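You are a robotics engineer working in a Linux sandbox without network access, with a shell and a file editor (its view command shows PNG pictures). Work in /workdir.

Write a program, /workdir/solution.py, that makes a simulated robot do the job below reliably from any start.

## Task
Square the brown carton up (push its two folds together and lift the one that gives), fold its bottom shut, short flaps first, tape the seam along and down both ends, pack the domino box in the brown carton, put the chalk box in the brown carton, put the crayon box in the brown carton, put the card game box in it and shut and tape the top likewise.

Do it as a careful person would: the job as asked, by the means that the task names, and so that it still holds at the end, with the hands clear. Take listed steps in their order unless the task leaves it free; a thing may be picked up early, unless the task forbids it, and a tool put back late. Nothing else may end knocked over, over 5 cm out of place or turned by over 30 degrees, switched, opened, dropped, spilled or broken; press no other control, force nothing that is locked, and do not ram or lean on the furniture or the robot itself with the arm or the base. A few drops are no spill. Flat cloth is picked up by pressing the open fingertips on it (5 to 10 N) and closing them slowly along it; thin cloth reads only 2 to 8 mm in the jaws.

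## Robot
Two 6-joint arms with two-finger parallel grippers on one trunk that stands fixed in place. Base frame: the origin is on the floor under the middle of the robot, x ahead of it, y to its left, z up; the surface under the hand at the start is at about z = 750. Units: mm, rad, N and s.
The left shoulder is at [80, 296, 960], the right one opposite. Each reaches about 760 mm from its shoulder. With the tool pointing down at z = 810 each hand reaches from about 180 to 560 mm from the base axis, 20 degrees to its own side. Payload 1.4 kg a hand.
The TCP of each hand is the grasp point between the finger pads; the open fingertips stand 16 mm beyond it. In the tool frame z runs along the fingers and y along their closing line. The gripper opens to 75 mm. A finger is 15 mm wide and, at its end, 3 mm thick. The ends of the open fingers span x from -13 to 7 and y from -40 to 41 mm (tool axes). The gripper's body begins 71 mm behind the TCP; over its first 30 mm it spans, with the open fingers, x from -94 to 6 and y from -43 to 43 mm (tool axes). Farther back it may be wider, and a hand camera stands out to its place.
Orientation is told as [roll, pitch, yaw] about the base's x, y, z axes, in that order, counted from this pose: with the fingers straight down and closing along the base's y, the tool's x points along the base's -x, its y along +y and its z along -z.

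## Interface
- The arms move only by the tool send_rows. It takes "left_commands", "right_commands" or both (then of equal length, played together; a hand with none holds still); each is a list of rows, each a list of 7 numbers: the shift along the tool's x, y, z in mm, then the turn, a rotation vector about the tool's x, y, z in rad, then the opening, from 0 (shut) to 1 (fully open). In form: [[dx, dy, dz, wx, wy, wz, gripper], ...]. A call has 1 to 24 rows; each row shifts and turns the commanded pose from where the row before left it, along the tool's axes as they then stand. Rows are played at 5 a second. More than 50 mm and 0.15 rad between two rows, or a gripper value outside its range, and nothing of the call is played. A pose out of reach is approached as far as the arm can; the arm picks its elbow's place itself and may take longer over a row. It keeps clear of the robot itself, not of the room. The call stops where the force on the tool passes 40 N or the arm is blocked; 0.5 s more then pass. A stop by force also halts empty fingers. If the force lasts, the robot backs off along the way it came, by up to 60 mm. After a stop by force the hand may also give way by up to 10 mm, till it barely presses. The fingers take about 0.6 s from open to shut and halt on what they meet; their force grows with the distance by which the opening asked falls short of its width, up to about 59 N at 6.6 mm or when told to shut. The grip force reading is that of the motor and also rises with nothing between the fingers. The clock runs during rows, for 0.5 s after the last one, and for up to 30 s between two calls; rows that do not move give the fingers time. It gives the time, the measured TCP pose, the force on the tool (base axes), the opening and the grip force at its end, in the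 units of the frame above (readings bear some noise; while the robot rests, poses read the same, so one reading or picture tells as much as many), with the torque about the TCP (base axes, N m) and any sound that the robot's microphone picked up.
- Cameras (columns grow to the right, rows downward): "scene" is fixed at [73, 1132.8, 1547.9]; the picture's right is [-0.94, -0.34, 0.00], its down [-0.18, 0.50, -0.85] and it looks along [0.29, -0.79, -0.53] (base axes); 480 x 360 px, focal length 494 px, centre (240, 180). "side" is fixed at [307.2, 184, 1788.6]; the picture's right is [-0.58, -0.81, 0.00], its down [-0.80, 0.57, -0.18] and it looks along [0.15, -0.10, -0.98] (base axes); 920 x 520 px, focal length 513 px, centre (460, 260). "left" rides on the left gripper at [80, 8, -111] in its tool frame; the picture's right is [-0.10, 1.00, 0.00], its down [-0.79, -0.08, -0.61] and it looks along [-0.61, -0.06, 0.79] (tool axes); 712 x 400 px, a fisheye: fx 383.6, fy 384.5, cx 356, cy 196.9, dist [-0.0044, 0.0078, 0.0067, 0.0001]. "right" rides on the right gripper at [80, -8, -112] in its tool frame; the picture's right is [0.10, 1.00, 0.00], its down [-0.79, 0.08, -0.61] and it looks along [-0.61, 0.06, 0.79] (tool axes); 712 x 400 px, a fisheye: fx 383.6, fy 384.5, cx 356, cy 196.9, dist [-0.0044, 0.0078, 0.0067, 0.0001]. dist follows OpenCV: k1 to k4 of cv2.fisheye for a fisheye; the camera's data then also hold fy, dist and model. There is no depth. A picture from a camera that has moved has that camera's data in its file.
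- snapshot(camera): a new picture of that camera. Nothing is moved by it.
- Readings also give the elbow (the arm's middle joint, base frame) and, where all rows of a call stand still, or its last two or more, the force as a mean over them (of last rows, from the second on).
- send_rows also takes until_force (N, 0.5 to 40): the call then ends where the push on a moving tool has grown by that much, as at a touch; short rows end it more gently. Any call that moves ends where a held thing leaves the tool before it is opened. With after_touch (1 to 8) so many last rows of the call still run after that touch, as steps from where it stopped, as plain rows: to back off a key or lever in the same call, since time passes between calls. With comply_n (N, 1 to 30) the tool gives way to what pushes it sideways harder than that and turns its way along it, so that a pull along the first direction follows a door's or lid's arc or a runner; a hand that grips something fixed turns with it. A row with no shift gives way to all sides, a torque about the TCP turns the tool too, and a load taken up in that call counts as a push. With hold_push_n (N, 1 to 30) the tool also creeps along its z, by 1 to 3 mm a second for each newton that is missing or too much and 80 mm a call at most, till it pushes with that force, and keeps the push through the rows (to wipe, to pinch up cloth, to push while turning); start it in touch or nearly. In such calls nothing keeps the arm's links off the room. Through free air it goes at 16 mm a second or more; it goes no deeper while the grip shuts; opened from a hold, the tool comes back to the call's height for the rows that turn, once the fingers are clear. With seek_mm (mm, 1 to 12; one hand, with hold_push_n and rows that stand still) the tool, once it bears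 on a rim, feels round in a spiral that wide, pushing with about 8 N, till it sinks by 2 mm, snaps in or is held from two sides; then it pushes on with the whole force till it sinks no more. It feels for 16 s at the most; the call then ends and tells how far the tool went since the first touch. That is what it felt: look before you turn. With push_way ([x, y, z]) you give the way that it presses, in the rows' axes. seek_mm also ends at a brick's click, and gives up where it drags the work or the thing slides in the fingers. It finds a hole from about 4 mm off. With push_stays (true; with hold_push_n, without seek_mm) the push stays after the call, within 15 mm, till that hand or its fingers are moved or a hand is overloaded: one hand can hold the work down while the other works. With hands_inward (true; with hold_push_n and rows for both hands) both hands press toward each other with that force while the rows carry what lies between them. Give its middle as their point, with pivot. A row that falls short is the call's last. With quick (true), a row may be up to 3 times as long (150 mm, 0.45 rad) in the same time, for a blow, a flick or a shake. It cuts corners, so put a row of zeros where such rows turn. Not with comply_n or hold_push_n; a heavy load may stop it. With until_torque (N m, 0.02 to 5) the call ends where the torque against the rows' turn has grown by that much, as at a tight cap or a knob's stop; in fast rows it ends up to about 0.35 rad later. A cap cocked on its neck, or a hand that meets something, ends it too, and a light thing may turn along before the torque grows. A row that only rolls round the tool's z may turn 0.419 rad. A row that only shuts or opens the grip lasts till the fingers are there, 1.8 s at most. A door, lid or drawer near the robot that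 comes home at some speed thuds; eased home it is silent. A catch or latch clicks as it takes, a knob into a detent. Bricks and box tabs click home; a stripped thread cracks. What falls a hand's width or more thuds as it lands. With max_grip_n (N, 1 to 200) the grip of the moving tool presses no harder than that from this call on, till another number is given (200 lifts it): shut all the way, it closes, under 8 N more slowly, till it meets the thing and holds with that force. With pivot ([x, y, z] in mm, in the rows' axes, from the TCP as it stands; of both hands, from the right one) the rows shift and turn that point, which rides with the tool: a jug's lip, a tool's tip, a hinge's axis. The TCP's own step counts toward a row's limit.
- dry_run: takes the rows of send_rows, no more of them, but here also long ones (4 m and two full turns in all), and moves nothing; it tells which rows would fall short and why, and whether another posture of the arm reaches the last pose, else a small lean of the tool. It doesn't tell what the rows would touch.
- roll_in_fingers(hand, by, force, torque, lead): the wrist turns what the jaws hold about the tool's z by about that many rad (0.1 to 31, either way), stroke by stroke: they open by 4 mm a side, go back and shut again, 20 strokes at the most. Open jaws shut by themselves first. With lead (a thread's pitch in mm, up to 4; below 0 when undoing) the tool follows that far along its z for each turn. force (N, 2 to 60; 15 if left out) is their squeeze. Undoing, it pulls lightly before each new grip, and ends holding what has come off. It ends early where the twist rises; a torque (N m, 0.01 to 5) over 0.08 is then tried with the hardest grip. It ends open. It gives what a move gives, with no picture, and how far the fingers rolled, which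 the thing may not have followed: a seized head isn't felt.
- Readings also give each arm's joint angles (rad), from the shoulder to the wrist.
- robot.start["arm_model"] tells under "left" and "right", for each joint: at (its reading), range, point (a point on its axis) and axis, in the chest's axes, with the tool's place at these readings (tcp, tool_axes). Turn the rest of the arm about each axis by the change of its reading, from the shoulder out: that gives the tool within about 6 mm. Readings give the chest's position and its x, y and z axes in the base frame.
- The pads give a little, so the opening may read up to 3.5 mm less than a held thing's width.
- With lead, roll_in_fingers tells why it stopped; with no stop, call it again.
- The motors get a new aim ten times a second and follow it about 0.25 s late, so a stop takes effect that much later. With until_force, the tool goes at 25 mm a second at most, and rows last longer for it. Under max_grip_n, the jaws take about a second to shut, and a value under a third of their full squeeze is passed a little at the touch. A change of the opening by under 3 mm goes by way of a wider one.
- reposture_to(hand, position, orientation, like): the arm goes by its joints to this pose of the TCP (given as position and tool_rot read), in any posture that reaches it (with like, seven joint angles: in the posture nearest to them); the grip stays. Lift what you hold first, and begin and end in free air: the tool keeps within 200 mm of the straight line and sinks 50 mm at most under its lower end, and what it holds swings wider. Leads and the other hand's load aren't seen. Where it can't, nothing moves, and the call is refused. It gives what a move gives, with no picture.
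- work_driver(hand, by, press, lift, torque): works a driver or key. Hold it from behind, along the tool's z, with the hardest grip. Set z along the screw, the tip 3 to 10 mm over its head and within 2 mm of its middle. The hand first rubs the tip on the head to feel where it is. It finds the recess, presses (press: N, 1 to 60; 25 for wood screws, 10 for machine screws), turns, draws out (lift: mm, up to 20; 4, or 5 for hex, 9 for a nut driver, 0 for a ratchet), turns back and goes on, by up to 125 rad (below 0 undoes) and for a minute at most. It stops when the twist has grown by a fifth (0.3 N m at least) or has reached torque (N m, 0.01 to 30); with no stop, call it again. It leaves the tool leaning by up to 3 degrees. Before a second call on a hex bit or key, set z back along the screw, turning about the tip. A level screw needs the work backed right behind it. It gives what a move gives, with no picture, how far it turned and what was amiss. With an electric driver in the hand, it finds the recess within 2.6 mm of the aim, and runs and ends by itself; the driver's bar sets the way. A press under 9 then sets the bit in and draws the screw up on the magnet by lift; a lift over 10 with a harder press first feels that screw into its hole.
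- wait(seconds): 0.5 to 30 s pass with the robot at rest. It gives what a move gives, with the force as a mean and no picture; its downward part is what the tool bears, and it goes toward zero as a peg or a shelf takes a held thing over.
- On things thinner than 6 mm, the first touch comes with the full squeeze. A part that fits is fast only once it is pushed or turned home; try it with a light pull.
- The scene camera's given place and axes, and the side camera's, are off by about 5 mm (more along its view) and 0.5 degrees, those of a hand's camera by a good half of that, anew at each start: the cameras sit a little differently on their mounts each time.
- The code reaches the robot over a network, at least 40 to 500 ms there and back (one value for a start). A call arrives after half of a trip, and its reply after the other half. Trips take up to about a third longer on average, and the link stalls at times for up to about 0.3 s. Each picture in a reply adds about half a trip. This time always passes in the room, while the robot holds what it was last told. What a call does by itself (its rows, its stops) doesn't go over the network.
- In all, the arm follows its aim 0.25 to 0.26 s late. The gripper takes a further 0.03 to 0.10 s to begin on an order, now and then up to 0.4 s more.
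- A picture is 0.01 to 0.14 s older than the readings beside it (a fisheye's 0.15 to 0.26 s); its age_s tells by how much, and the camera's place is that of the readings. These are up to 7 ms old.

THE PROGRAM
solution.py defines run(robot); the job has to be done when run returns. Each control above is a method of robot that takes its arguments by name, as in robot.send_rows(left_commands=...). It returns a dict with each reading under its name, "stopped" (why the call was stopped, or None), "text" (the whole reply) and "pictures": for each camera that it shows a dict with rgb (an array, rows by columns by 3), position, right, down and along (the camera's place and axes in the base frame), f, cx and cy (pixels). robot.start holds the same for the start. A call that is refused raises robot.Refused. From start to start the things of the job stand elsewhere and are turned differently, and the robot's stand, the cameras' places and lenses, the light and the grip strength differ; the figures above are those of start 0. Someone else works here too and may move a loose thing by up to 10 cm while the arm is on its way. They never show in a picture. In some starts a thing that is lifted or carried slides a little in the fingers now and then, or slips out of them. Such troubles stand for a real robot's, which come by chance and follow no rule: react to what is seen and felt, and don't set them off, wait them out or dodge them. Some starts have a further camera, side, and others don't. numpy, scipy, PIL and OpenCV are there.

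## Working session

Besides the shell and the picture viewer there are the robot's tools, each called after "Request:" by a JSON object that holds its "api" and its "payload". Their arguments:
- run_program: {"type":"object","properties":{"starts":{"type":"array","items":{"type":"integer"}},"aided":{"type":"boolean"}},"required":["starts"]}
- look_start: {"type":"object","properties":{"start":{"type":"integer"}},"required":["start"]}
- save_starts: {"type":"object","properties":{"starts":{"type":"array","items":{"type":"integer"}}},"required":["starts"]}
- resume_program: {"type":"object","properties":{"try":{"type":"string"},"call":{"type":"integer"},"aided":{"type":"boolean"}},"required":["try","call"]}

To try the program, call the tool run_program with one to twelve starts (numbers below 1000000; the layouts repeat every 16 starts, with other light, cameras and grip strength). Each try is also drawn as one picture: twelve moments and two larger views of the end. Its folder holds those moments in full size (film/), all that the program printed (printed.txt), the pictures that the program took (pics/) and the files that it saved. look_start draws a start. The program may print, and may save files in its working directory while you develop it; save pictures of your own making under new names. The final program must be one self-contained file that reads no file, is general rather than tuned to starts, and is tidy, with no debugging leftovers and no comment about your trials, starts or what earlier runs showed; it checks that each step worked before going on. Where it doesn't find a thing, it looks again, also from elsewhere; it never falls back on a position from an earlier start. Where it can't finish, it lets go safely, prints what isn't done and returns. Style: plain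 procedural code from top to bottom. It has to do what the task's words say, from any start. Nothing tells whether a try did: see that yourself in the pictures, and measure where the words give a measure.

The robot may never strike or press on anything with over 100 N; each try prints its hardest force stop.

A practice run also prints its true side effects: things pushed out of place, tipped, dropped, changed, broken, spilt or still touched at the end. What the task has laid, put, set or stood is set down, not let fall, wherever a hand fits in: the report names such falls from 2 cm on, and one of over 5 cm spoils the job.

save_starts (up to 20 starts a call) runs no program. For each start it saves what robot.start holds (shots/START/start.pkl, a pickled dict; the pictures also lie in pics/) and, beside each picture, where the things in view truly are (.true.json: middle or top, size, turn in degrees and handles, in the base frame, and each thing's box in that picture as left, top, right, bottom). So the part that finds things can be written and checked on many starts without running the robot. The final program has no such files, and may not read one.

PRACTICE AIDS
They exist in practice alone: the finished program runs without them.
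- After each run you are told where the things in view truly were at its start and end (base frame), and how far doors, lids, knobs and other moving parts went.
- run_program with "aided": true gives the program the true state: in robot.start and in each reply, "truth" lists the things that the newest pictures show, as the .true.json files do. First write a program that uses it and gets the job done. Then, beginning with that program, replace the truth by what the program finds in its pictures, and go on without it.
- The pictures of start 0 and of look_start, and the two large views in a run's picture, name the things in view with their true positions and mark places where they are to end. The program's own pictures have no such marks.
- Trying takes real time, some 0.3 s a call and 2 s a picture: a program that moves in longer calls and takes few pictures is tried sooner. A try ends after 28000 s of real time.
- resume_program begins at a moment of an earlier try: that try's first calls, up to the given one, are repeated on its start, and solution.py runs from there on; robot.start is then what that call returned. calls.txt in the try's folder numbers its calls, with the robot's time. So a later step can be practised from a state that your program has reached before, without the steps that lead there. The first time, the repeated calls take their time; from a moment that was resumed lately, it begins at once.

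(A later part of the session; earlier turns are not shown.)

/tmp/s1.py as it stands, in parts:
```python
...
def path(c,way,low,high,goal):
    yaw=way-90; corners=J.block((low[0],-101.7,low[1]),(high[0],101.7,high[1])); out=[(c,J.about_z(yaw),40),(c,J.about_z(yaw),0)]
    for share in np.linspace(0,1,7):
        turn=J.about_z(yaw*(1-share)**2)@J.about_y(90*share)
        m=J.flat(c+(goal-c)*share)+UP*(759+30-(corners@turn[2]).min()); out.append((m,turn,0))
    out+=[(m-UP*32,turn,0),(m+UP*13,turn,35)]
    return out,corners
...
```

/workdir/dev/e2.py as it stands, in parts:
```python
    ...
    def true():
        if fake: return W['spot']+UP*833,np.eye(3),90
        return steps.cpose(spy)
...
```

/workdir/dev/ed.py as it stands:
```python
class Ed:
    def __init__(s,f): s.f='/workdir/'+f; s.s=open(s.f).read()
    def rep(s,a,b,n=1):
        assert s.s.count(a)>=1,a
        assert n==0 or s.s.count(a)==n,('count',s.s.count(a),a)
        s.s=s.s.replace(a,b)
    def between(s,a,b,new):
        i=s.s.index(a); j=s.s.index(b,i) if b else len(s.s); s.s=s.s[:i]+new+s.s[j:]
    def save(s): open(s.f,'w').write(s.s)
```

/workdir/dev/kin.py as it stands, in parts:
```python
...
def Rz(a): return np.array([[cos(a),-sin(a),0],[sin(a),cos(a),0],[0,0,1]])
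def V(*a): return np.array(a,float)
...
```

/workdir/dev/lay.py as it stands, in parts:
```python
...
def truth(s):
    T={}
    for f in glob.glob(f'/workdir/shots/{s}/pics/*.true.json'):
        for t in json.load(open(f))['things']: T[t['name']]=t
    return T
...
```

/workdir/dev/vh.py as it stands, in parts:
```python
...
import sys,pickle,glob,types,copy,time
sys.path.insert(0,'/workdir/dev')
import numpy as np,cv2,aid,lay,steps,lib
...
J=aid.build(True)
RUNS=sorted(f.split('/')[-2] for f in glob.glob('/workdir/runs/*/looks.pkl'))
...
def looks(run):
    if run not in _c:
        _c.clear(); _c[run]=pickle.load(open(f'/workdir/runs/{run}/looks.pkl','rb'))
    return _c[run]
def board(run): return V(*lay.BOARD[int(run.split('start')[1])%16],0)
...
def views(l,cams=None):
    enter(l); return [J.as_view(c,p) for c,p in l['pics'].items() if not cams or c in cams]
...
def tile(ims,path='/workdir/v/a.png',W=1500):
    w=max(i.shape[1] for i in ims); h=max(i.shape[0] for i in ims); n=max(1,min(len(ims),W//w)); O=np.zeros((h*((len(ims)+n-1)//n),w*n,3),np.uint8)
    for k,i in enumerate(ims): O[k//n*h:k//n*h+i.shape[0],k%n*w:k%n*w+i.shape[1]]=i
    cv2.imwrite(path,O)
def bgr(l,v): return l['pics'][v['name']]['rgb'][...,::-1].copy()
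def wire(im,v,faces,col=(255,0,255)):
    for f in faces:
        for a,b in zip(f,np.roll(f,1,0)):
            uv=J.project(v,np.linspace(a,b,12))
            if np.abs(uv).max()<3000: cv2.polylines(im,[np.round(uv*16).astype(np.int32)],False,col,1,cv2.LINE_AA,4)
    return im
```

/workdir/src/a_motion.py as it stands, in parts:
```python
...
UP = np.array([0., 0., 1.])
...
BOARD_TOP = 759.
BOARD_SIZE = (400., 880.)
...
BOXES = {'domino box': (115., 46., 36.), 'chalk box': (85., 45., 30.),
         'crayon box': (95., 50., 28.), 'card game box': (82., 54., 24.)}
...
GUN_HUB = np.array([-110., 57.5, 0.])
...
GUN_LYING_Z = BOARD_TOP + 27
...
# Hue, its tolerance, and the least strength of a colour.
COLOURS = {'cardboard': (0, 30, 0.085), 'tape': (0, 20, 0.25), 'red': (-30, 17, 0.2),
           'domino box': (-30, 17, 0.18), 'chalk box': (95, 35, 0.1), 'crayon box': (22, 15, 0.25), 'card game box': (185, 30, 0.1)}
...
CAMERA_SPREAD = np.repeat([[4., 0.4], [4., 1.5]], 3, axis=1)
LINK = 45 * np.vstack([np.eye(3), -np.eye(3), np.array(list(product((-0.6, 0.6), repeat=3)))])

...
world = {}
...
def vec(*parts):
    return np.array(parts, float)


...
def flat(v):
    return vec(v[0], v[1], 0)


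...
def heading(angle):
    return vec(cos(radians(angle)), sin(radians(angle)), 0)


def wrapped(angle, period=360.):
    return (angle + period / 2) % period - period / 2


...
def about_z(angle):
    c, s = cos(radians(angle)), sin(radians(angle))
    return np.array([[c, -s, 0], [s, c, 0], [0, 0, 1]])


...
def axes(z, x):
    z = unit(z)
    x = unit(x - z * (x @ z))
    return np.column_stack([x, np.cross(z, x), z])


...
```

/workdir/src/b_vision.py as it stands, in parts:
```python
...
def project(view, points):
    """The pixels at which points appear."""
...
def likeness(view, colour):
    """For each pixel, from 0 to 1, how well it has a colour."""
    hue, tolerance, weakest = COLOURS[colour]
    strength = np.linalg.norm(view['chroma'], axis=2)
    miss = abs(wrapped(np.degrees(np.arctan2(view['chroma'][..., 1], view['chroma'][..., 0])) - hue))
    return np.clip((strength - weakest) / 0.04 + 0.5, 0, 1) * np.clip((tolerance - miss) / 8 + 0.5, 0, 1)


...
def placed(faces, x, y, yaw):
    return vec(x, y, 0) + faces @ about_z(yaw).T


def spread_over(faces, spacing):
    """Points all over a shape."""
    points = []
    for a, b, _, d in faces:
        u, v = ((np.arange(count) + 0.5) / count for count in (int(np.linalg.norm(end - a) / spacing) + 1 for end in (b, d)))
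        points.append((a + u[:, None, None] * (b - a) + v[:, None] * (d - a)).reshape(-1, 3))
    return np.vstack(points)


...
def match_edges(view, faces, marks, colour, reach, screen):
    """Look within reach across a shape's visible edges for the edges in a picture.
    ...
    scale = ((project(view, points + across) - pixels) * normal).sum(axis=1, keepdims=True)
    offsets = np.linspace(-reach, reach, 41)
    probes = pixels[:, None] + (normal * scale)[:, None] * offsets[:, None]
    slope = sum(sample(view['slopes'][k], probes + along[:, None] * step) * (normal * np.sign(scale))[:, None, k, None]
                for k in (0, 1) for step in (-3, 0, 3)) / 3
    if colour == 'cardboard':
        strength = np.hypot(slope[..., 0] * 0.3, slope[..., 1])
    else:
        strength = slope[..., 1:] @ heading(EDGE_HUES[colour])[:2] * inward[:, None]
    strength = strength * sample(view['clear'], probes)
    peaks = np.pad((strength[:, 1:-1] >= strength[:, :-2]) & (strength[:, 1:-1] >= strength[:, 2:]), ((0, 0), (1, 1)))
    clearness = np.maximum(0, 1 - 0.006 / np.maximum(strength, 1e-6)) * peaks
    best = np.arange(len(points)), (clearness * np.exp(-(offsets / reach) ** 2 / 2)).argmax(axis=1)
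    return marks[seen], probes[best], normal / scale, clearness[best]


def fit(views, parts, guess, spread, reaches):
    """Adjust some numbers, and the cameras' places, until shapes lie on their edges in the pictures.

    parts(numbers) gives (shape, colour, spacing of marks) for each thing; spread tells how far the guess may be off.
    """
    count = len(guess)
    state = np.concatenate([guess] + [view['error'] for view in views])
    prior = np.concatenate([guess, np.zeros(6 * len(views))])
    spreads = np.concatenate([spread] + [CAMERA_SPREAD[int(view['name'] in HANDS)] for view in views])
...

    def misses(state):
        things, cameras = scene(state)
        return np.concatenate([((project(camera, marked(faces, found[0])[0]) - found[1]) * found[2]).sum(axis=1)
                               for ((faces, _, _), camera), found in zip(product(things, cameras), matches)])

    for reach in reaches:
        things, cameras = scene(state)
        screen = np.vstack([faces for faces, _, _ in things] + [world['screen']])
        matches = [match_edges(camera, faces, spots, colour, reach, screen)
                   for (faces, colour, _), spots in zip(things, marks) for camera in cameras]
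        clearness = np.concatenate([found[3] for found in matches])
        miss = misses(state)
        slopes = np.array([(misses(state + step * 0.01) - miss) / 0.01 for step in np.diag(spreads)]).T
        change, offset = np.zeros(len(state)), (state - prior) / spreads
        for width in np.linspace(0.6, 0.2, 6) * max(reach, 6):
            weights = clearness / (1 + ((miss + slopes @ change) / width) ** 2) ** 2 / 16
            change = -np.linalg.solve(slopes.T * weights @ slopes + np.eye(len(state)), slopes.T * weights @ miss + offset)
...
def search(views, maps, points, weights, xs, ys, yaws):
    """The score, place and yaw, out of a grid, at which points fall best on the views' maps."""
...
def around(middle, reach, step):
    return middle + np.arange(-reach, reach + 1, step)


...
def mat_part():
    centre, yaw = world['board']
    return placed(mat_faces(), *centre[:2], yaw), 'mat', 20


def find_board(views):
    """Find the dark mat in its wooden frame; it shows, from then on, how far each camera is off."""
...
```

```bash
cd /workdir; echo "UP=J.UP; ZERO=J.ZERO" >> dev/vh.py; python dev/t4.py
```

```text
domino box     36 [-26.6 -26.4 -25.  -22.8 -21.4] [15.2 19.9 30.9 37.9 41. ]
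chalk box      48 [ 87.8  92.3  95.3  98.2 101.2] [ 9.6 11.4 21.  28.8 31. ]
crayon box     40 [ 4.8  8.9 13.5 18.3 19.3] [ 2.  28.4 33.  40.9 45.4]
handle         16 [-27.4 -27.3 -26.1  18.3  18.3] [ 0.5  0.8 35.2 40.9 45. ]
mat            24 [152.3 169.5 190.5 204.9 212. ] [0.1 0.1 1.  1.8 1.9]
card game box  40 [183.9 184.  185.2 187.1 187.3] [16.7 19.  25.3 27.1 27.8]
carton         22 [1.8 1.9 3.  4.2 4.3] [15.1 15.2 15.6 16.2 16.6]
table          16 [-1.5 -1.5 -1.  -0.7 -0.7] [17.  17.2 17.9 18.4 18.6]
hub            31 [-27.7 -27.6 -26.4 -24.9 -18.4] [32.5 32.7 39.4 42.1 43.5]
roll           29 [-1.3 -0.2  1.5  2.   2.1] [25.2 27.4 30.7 33.3 35.7]
```

```bash
cd /workdir; python - <<'E'
import sys; sys.path.insert(0,'/workdir/dev')
from ed import Ed
e=Ed('src/a_motion.py')
e.between("COLOURS = {","EDGE_HUES","""COLOURS = {'cardboard': (2, 20, 0.085), 'tape': (1, 10, 0.235), 'red': (-26, 13, 0.2), 'domino box': (-26, 14, 0.16),
           'chalk box': (95, 30, 0.08), 'crayon box': (20, 11, 0.24), 'card game box': (185, 25, 0.1)}
""")
e.rep("LINK = 45","NO_SHAPE = np.zeros((0, 4, 3))\nLINK = 45")
e.save()
e=Ed('src/b_vision.py')
e.rep("def fit(views, parts, guess, spread, reaches):","def fit(views, parts, guess, spread, reaches, screen=NO_SHAPE):")
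e.rep("""        screen = np.vstack([faces for faces, _, _ in things] + [world['screen']])
        matches = [match_edges(camera, faces, spots, colour, reach, screen)""","""        solid = np.vstack([faces for faces, _, _ in things] + [screen])
        matches = [match_edges(camera, faces, spots, colour, reach, solid)""")
e.rep('''def spread_over(''','''def walls(ring, low, high):
    """Upright faces between the (x, y) points of a line."""
    return np.array([[(*a, low), (*b, low), (*b, high), (*a, high)] for a, b in zip(ring, ring[1:])], float)


def cuboid(low, high):
    ring = [(low[0], low[1]), (high[0], low[1]), (high[0], high[1]), (low[0], high[1])]
    return np.vstack([walls(ring + ring[:1], low[2], high[2]), [[(*corner, z) for corner in ring] for z in (high[2], low[2])]])


def disc(centre, radius):
    rim = [centre + heading(angle) * radius for angle in range(0, 360, 20)]
    return np.array([[rim[k - 1], rim[k], rim[k + 8], rim[k + 9]] for k in range(9)])


def spread_over(''')
e.s+='''

def align(views):
    fit(views, lambda _: [mat_part()], [], [], (26, 16, 9), world['shape'])


def on_whole_board(step):
    centre = world['board'][0]
    return around(centre[0], BOARD_SIZE[0] / 2 + 20, step), around(centre[1], BOARD_SIZE[1] / 2 + 20, step)


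def near(centre, reach, step):
    return around(centre[0], reach, step), around(centre[1], reach, step)


# ---------------------------------------------------------------- boxes and tape gun

def box_faces(name):
    length, width, height = BOXES[name]
    return cuboid((-length / 2, -width / 2, BOARD_TOP), (length / 2, width / 2, BOARD_TOP + height))


def gun_faces():
    """The red parts, and the tape, in the gun's axes."""
    hub = GUN_HUB + vec(6, 1, 0)
    roll = [(hub + heading(angle) * 54)[:2] for angle in range(0, 361, 20)]
    return (np.vstack([disc(hub + UP * 26, 37), cuboid((-292, 22, -19), (-167, 42, 19))]),
            np.vstack([walls(roll, -24, 24), disc(hub + UP * 24, 54), disc(hub - UP * 24, 54)]))


def lying(faces):
    """A part of the gun as it lies, from the foot of its hub."""
    return faces - GUN_HUB + UP * GUN_LYING_Z


def hide(view, faces):
    """A mask without what a shape covers."""
    mask = np.ones_like(view['clear'])
    for face in faces:
        rim = np.vstack([np.linspace(face[k - 1], face[k], 6) for k in range(4)])
        cv2.fillPoly(mask, [project(view, rim).astype(np.int32)], 0)
    return cv2.erode(mask, np.ones((9, 9), np.uint8))


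def locate_box(views, name, places):
    faces = box_faces(name)
    gun = placed(lying(np.vstack(gun_faces())), *world['gun'][0][:2], world['gun'][1])
    maps = [cv2.morphologyEx(likeness(view, name), cv2.MORPH_CLOSE, np.ones((7, 7), np.uint8)) * hide(view, gun) for view in views]
    points = spread_over(faces[:5], 24)
    weights = np.ones(len(points))
    _, x, y, _ = search(views, maps, points, weights, *places, (0, 60, 120))
    score, *place = search(views, maps, points, weights, *near((x, y), 36, 6), range(0, 180, 10))
    if score < 0.3:
        return False
    (x, y, yaw), support = fit(views, lambda place: [mat_part(), (placed(faces, *place), name, 6)], place, (20, 20, 20),
                               (16, 10, 6, 4), np.vstack([world['shape'], gun]))
    world['debug'] = score, support
    if support > 0.35:
        world['boxes'][name] = vec(x, y, 0), yaw
    return support > 0.35


def locate_gun(views, places):
    red, tape = (lying(faces) for faces in gun_faces())
    maps = [likeness(view, 'red') - likeness(view, 'tape') for view in views]
    clouds = [spread_over(red[:9], 20), spread_over(red[[-2]], 10), spread_over(tape[:18:2], 30)]
    points = np.vstack(clouds)
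    weights = np.concatenate([np.full(len(cloud), sign / len(cloud)) for cloud, sign in zip(clouds, (1, 1, -1))])
    _, x, y, _ = search(views, maps, points, weights, *places, range(0, 360, 60))
    score, *place = search(views, maps, points, weights, *near((x, y), 24, 6), range(-180, 180, 5))
    if score < 0.3:
        return False
    (x, y, yaw), support = fit(views, lambda place: [mat_part(), (placed(red, *place), 'red', 6)], place, (20, 20, 15),
                               (14, 9, 6, 4), np.vstack([world['shape'], placed(tape[:18] - UP * 8, *place)]))
    world['debug'] = score, support
    if support > 0.35:
        world['gun'] = vec(x, y, 0), yaw
    return support > 0.35
'''
e.save()
E
cat >> dev/vh.py <<'E'
def tgun(l):
    g=l['alltruth']['red tape gun']; return J.flat(np.array(g['centre'])+Rz(radians(g['yaw']))@V(31,7.5,0)),g['yaw']
def err(got,true,per=180,off=0): return V(*(got[0]-true[0]-off)[:2],J.wrapped(got[1]-true[1],per))
def tbox(l,n): t=l['alltruth'][n]; return J.flat(t['centre']),t['yaw']
def uniq():
    d={}
    for r in RUNS:
        if looks(r) and looks(r)[0]['tag']=='survey': d[r.split('start')[1]]=r
    return list(d.values())
E
cat > dev/t5.py <<'E'
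from vh import *
for run in uniq():
    l=looks(run)[0]; vs=views(l,sys.argv[1:]); J.world['shape']=J.NO_SHAPE; t=time.time()
    J.find_board(vs); off=J.world['board'][0]-board(run)
    ok=J.locate_gun(vs,J.on_whole_board(14)); s=f"{run} gun {ok:d} {err(J.world['gun'],tgun(l),360,off)} {np.array(J.world['debug'])}"
    for n in J.BOXES:
        ok=J.locate_box(vs,n,J.on_whole_board(20)); s+=f" | {ok:d} {err(J.world['boxes'][n],tbox(l,n),180,off)} {np.array(J.world['debug'])}"
    print(s,f'{time.time()-t:.1f}s')
E
python dev/t5.py; python dev/t5.py left right scene
```

```text
049_start14 gun 1 [ 1.7  2.2 -0.1] [2.1 0.5] | 1 [-0.1  0.7  0.4] [2.3 1. ] | 1 [ 0.1 -1.7  1.3] [2.6 0.9] | 1 [-1.   0.7  0. ] [2.1 0.9] | 1 [-0.3 -0.7 -0.4] [2.4 0.9] 1.8s
049_start14 gun 1 [ 1.8  1.3 -0.6] [2.1 0.7] | 1 [ 0.9  0.5 -0.2] [1.5 0.9] | 1 [-0.6 -1.   0.9] [2.3 0.9] | 1 [-0.4  1.1 -0.3] [1.7 0.9] | 1 [-0.9 -1.  -0.4] [2.4 0.9] 1.4s
041_start9 gun 1 [-6.2  1.7 -0.5] [1.8 0.7] | 1 [ 5.5  0.2 -2.1] [1.  0.9] | 1 [-2.4  7.3 -0.9] [2.4 0.9] | 1 [ 4.2  8.2 -1.4] [0.7 0.4] | 1 [-3.4 -1.7 -1.7] [2.2 0.8] 1.2s
041_start0 gun 1 [-0.7 -2.2 -0.8] [1.  0.8] | 1 [0.1 1.2 0.4] [1.8 0.9] | 1 [-0.7 -1.4  0.2] [2.5 0.9] | 1 [0.2 0.7 0. ] [2.5 0.9] | 1 [ 0.3 -1.1  1.2] [1.7 0.8] 1.2s
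040_start3 gun 1 [ 0.3  1.  -0.4] [1.7 0.8] | 1 [1.4 0.7 0.7] [0.7 0.8] | 1 [ 0.1  2.3 -0.1] [2.3 0.9] | 1 [ 1.3  2.3 -0.4] [1.5 0.9] | 1 [-0.4 14.  -0.5] [2.2 0.6] 1.2s
040_start5 gun 1 [-3.9 -0.9 -3.7] [1.5 0.7] | 1 [ 3.6 -1.5 -1.6] [1.2 0.9] | 1 [-3.6 -1.2 -1.2] [2.4 0.9] | 1 [ 3.   0.9 -1.8] [1.  0.7] | 1 [-3.  -2.8 -1.1] [2.2 0.9] 1.2sTraceback (most recent call last):
  File "/workdir/dev/t5.py", line 7, in <module>
    ok=J.locate_box(vs,n,J.on_whole_board(20)); s+=f" | {ok:d} {err(J.world['boxes'][n],tbox(l,n),180,off)} {np.array(J.world['debug'])}"
                                                                    ~~~~~~~~~~~~~~~~^^^
KeyError: 'crayon box'
Traceback (most recent call last):
  File "/workdir/dev/t5.py", line 5, in <module>
    ok=J.locate_gun(vs,J.on_whole_board(14)); s=f"{run} gun {ok:d} {err(J.world['gun'],tgun(l),360,off)} {np.array(J.world['debug'])}"
                                                                                       ~~~~^^^
  File "/workdir/dev/vh.py", line 40, in tgun
    g=l['alltruth']['red tape gun']; return J.flat(np.array(g['centre'])+Rz(radians(g['yaw']))@V(31,7.5,0)),g['yaw']
      ~~~~~~~~~~~~~^^^^^^^^^^^^^^^^
KeyError: 'red tape gun'
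```

```bash
cd /workdir; cat >> dev/vh.py <<'E'
def fill(run,l):
    k=int(run.split('start')[1])%16
    for n,t in {**lay.truth(k+16),**lay.truth(k)}.items(): l['alltruth'].setdefault(n,t)
    l['alltruth'].setdefault('red tape gun',{'centre':[lay.BOARD[k][0]+9,lay.BOARD[k][1]-360,788],'yaw':0})
def rel(run,t):
    """a true (centre,yaw) as it would be with the board as found"""
    c,y=J.world['board']; return c+J.about_z(y)@(t[0]-board(run)),t[1]+y
E
cat > dev/t5.py <<'E'
from vh import *
for run in uniq():
    l=looks(run)[0]; fill(run,l); vs=views(l,sys.argv[1:]); J.world.update(shape=J.NO_SHAPE,boxes={}); t=time.time()
    J.find_board(vs)
    ok=J.locate_gun(vs,J.on_whole_board(14)); s=f"{run} gun {err(J.world['gun'],rel(run,tgun(l)),360) if ok else '--'} {np.array(J.world['debug'])}"
    for n in J.BOXES:
        ok=J.locate_box(vs,n,J.on_whole_board(20)); s+=f" | {err(J.world['boxes'][n],rel(run,tbox(l,n))) if ok else '--'} {np.array(J.world['debug'])}"
    print(s,f'{time.time()-t:.1f}s')
E
python dev/t5.py 2>&1; python dev/t5.py left right scene 2>&1
```

```text
049_start14 gun [ 1.   2.1 -0.2] [2.1 0.5] | [0.3 0.5 0.3] [2.3 1. ] | [-0.4 -1.6  1.2] [2.6 0.9] | [-0.4  0.8 -0.1] [2.1 0.9] | [-0.8 -0.9 -0.5] [2.4 0.9] 1.7s
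041_start9 gun [-2.1  1.6 -0. ] [2.2 0.7] | [ 0.5  1.4 -1. ] [1.5 0.9] | [-0.2  1.3  0.3] [3.3 0.9] | -- [0.7 0.3] | [ 0.7 -0.4 -0. ] [3.2 0.9] 1.8s
041_start0 gun [ 0.2 -1.7 -0.4] [1.7 0.7] | [-0.1  1.3  0.5] [2.5 0.9] | [-0.3 -0.7  0.1] [3.4 0.9] | [ 0.   1.2 -0. ] [2.9 1. ] | [ 0.6 -1.2  0.8] [2.5 0.9] 1.7s
040_start3 gun [ 1.1 -1.1  0.2] [2.7 0.8] | [1.7 1.  0.3] [1.4 0.8] | [ 0.5 -2.2  0.1] [3.1 0.9] | [ 0.9  0.6 -0.3] [2.4 0.9] | [ 0.3 -2.1 -0.2] [2.9 0.9] 1.7s
040_start5 gun [-0.4  2.3  1.7] [1.5 0.7] | [-0.3  0.2 -0.8] [1.2 0.9] | [-1.   0.1 -0.6] [2.5 0.9] | [ 0.2  0.8 -0.5] [1.8 0.7] | [-0.3 -0.6 -0.4] [2.2 0.9] 1.6s
041_start7 gun [2.1 1.8 0.7] [2.2 0.6] | [ 0.5 -0.6  0.5] [2.5 0.9] | [ 0.7 -2.1  0.4] [1.9 0.8] | [-0.3 -0.2  0.4] [3.1 1. ] | [ 1.2 -2.6  0.7] [2.5 0.9] 1.7s
049_start11 gun [ 1.7  0.6 -0.5] [1.9 0.6] | [0.6 0.6 0.3] [1.4 0.9] | [-0.  -0.2  0.5] [3.2 0.8] | [0.  0.1 0.5] [2.6 0.9] | [ 1.  -0.8  0.5] [2.3 0.8] 1.8s
049_start15 gun [-0.   1.1  0.1] [2.1 0.7] | [-0.3  1.7  0. ] [2.  0.9] | [-0.1  1.7  0.4] [2.8 0.9] | [-0.1  1.2 -0.6] [2.5 0.9] | [-0.8  0.9 -0.2] [2.7 0.9] 1.7s
049_start16 gun [ 0.9 -1.1 -0.5] [2.3 0.7] | [1.1 1.7 0.6] [2.5 0.9] | [-0.  -1.1  0.2] [2.6 0.9] | [1.  1.1 0.1] [2.5 0.9] | [ 0.9 -1.3  0.3] [2.6 0.8] 1.7s
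049_start23 gun [ 1.4 -0.6 -0.3] [2.5 0.7] | [0.2 0.9 0.6] [1.7 0.9] | [ 1.1 -0.9 -0.3] [2.2 0.9] | [0.3 1.2 0.2] [2.7 0.9] | [4.  0.2 0.8] [2.9 0.9] 1.7s
049_start25 gun [-1.5  2.1  1.1] [1.8 0.6] | [ 0.6  0.9 -1.1] [1.5 0.8] | [0.5 3.  0.3] [2.2 0.9] | [-0.3  1.3 -0.7] [2.2 0.9] | [ 0.6 -0.1 -0.4] [1.7 0.9] 1.6s
049_start14 gun [ 2.2  1.4 -0.5] [2.1 0.7] | [ 0.6  0.6 -0.1] [1.5 0.9] | [-0.3 -1.1  1. ] [2.3 0.9] | [-0.8  1.  -0.3] [1.7 0.9] | [-0.6 -0.9 -0.3] [2.4 0.9] 1.3s
041_start9 gun [-0.5  2.3  0.4] [1.8 0.7] | [ 0.7  2.3 -1.1] [1.  0.9] | [-0.9  4.8 -0. ] [2.4 0.9] | [ 0.4  5.7 -0.5] [0.7 0.4] | [ 0.5  0.2 -0.8] [2.2 0.8] 1.2s
041_start0 gun [-0.  -2.1 -0.7] [1.  0.8] | [-0.5  1.3  0.5] [1.8 0.9] | [-0.3 -1.6  0.3] [2.5 0.9] | [-0.2  0.6  0.1] [2.5 0.9] | [ 0.8 -0.9  1.3] [1.7 0.8] 1.2s
040_start3 gun [ 1.2  1.1 -0.2] [1.7 0.8] | [0.5 1.1 0.9] [0.7 0.8] | [0.7 1.9 0. ] [2.3 0.9] | [ 0.5  2.2 -0.3] [1.5 0.9] | [ 0.2 14.2 -0.3] [2.2 0.6] 1.2s
040_start5 gun [ 0.7 -0.4 -2.9] [1.5 0.7] | [ 0.  -0.4 -0.9] [1.2 0.9] | [-0.4 -1.1 -0.4] [2.4 0.9] | [-0.6 -0.7 -1. ] [1.  0.7] | [ 0.1 -1.3 -0.3] [2.2 0.9] 1.2s
041_start7 gun [3.  1.3 0.9] [1.6 0.6] | [ 0.2 -0.3  0.7] [1.8 0.9] | [ 0.6 -2.2  0.2] [1.9 0.8] | [-0.5  0.5  0.5] [2.4 0.9] | [ 1.1 -2.6  0.5] [2.5 0.9] 1.2s
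049_start11 gun [ 0.5  2.1 -0.3] [1.1 0.7] | [ 0.7 -0.3  0.5] [0.8 0.9] | [-0.8 -0.6  0.3] [2.5 0.7] | [-0.5 -1.3  0.7] [1.9 0.8] | [ 0.9 -0.3 -0.3] [1.6 0.8] 1.2s
049_start15 gun [0.3 2.1 0.4] [2.  0.6] | [-0.3  2.2  0.1] [1.9 0.9] | [0.1 2.1 0.3] [2.3 0.9] | [-0.2  1.6 -0.6] [2.2 0.9] | [-0.8  1.4 -0.1] [2.4 0.9] 1.2s
049_start16 gun [ 0.3 -1.3 -0.6] [1.6 0.8] | [1.2 2.  0.7] [1.9 0.9] | [ 0.1 -0.8  0.4] [1.8 0.9] | [1.1 1.1 0. ] [2.3 0.9] | [1.4 0.6 1.3] [1.8 0.7] 1.2s
049_start23 gun [ 2.5 -0.4 -0.5] [1.5 0.6] | [1.4 1.5 0.8] [0.9 0.9] | [ 1.2  0.4 -0.7] [1.8 0.9] | [1.1 1.1 0.2] [2.1 0.9] | [5.  0.1 0.8] [2.2 0.9] 1.2s
049_start25 gun [-0.2 -1.8  1.2] [1.7 0.6] | [ 0.1  0.9 -1. ] [1.5 0.8] | [0.2 2.8 0.1] [1.6 0.8] | [-1.4  0.1 -0.6] [1.4 0.9] | [ 0.6 -0.8 -1.1] [1.2 0.8] 1.2s
```

```bash
cd /workdir; cat > dev/t6.py <<'E'
from vh import *
ims=[]
for run,n in (('041_start9','crayon box'),('040_start3','card game box')):
    l=looks(run)[0]; fill(run,l); vs=views(l); J.world.update(shape=J.NO_SHAPE,boxes={}); J.find_board(vs)
    c,y=rel(run,tbox(l,n))
    for v in vs:
        im=bgr(l,v); im[v['clear']<.5]=im[v['clear']<.5]*0.7+V(70,0,0); m=(J.likeness(v,n)*255).astype(np.uint8)
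        wire(im,v,J.placed(J.box_faces(n),*c[:2],y)); u=J.project(v,c+UP*775).astype(int)
        for a in (im,cv2.cvtColor(m,cv2.COLOR_GRAY2BGR)):
            ims.append(cv2.resize(cv2.getRectSubPix(a,(120,120),(float(u[0]),float(u[1]))),None,fx=3,fy=3,interpolation=cv2.INTER_CUBIC))
tile(ims)
E
python dev/t6.py
```

```text
(no output)
```

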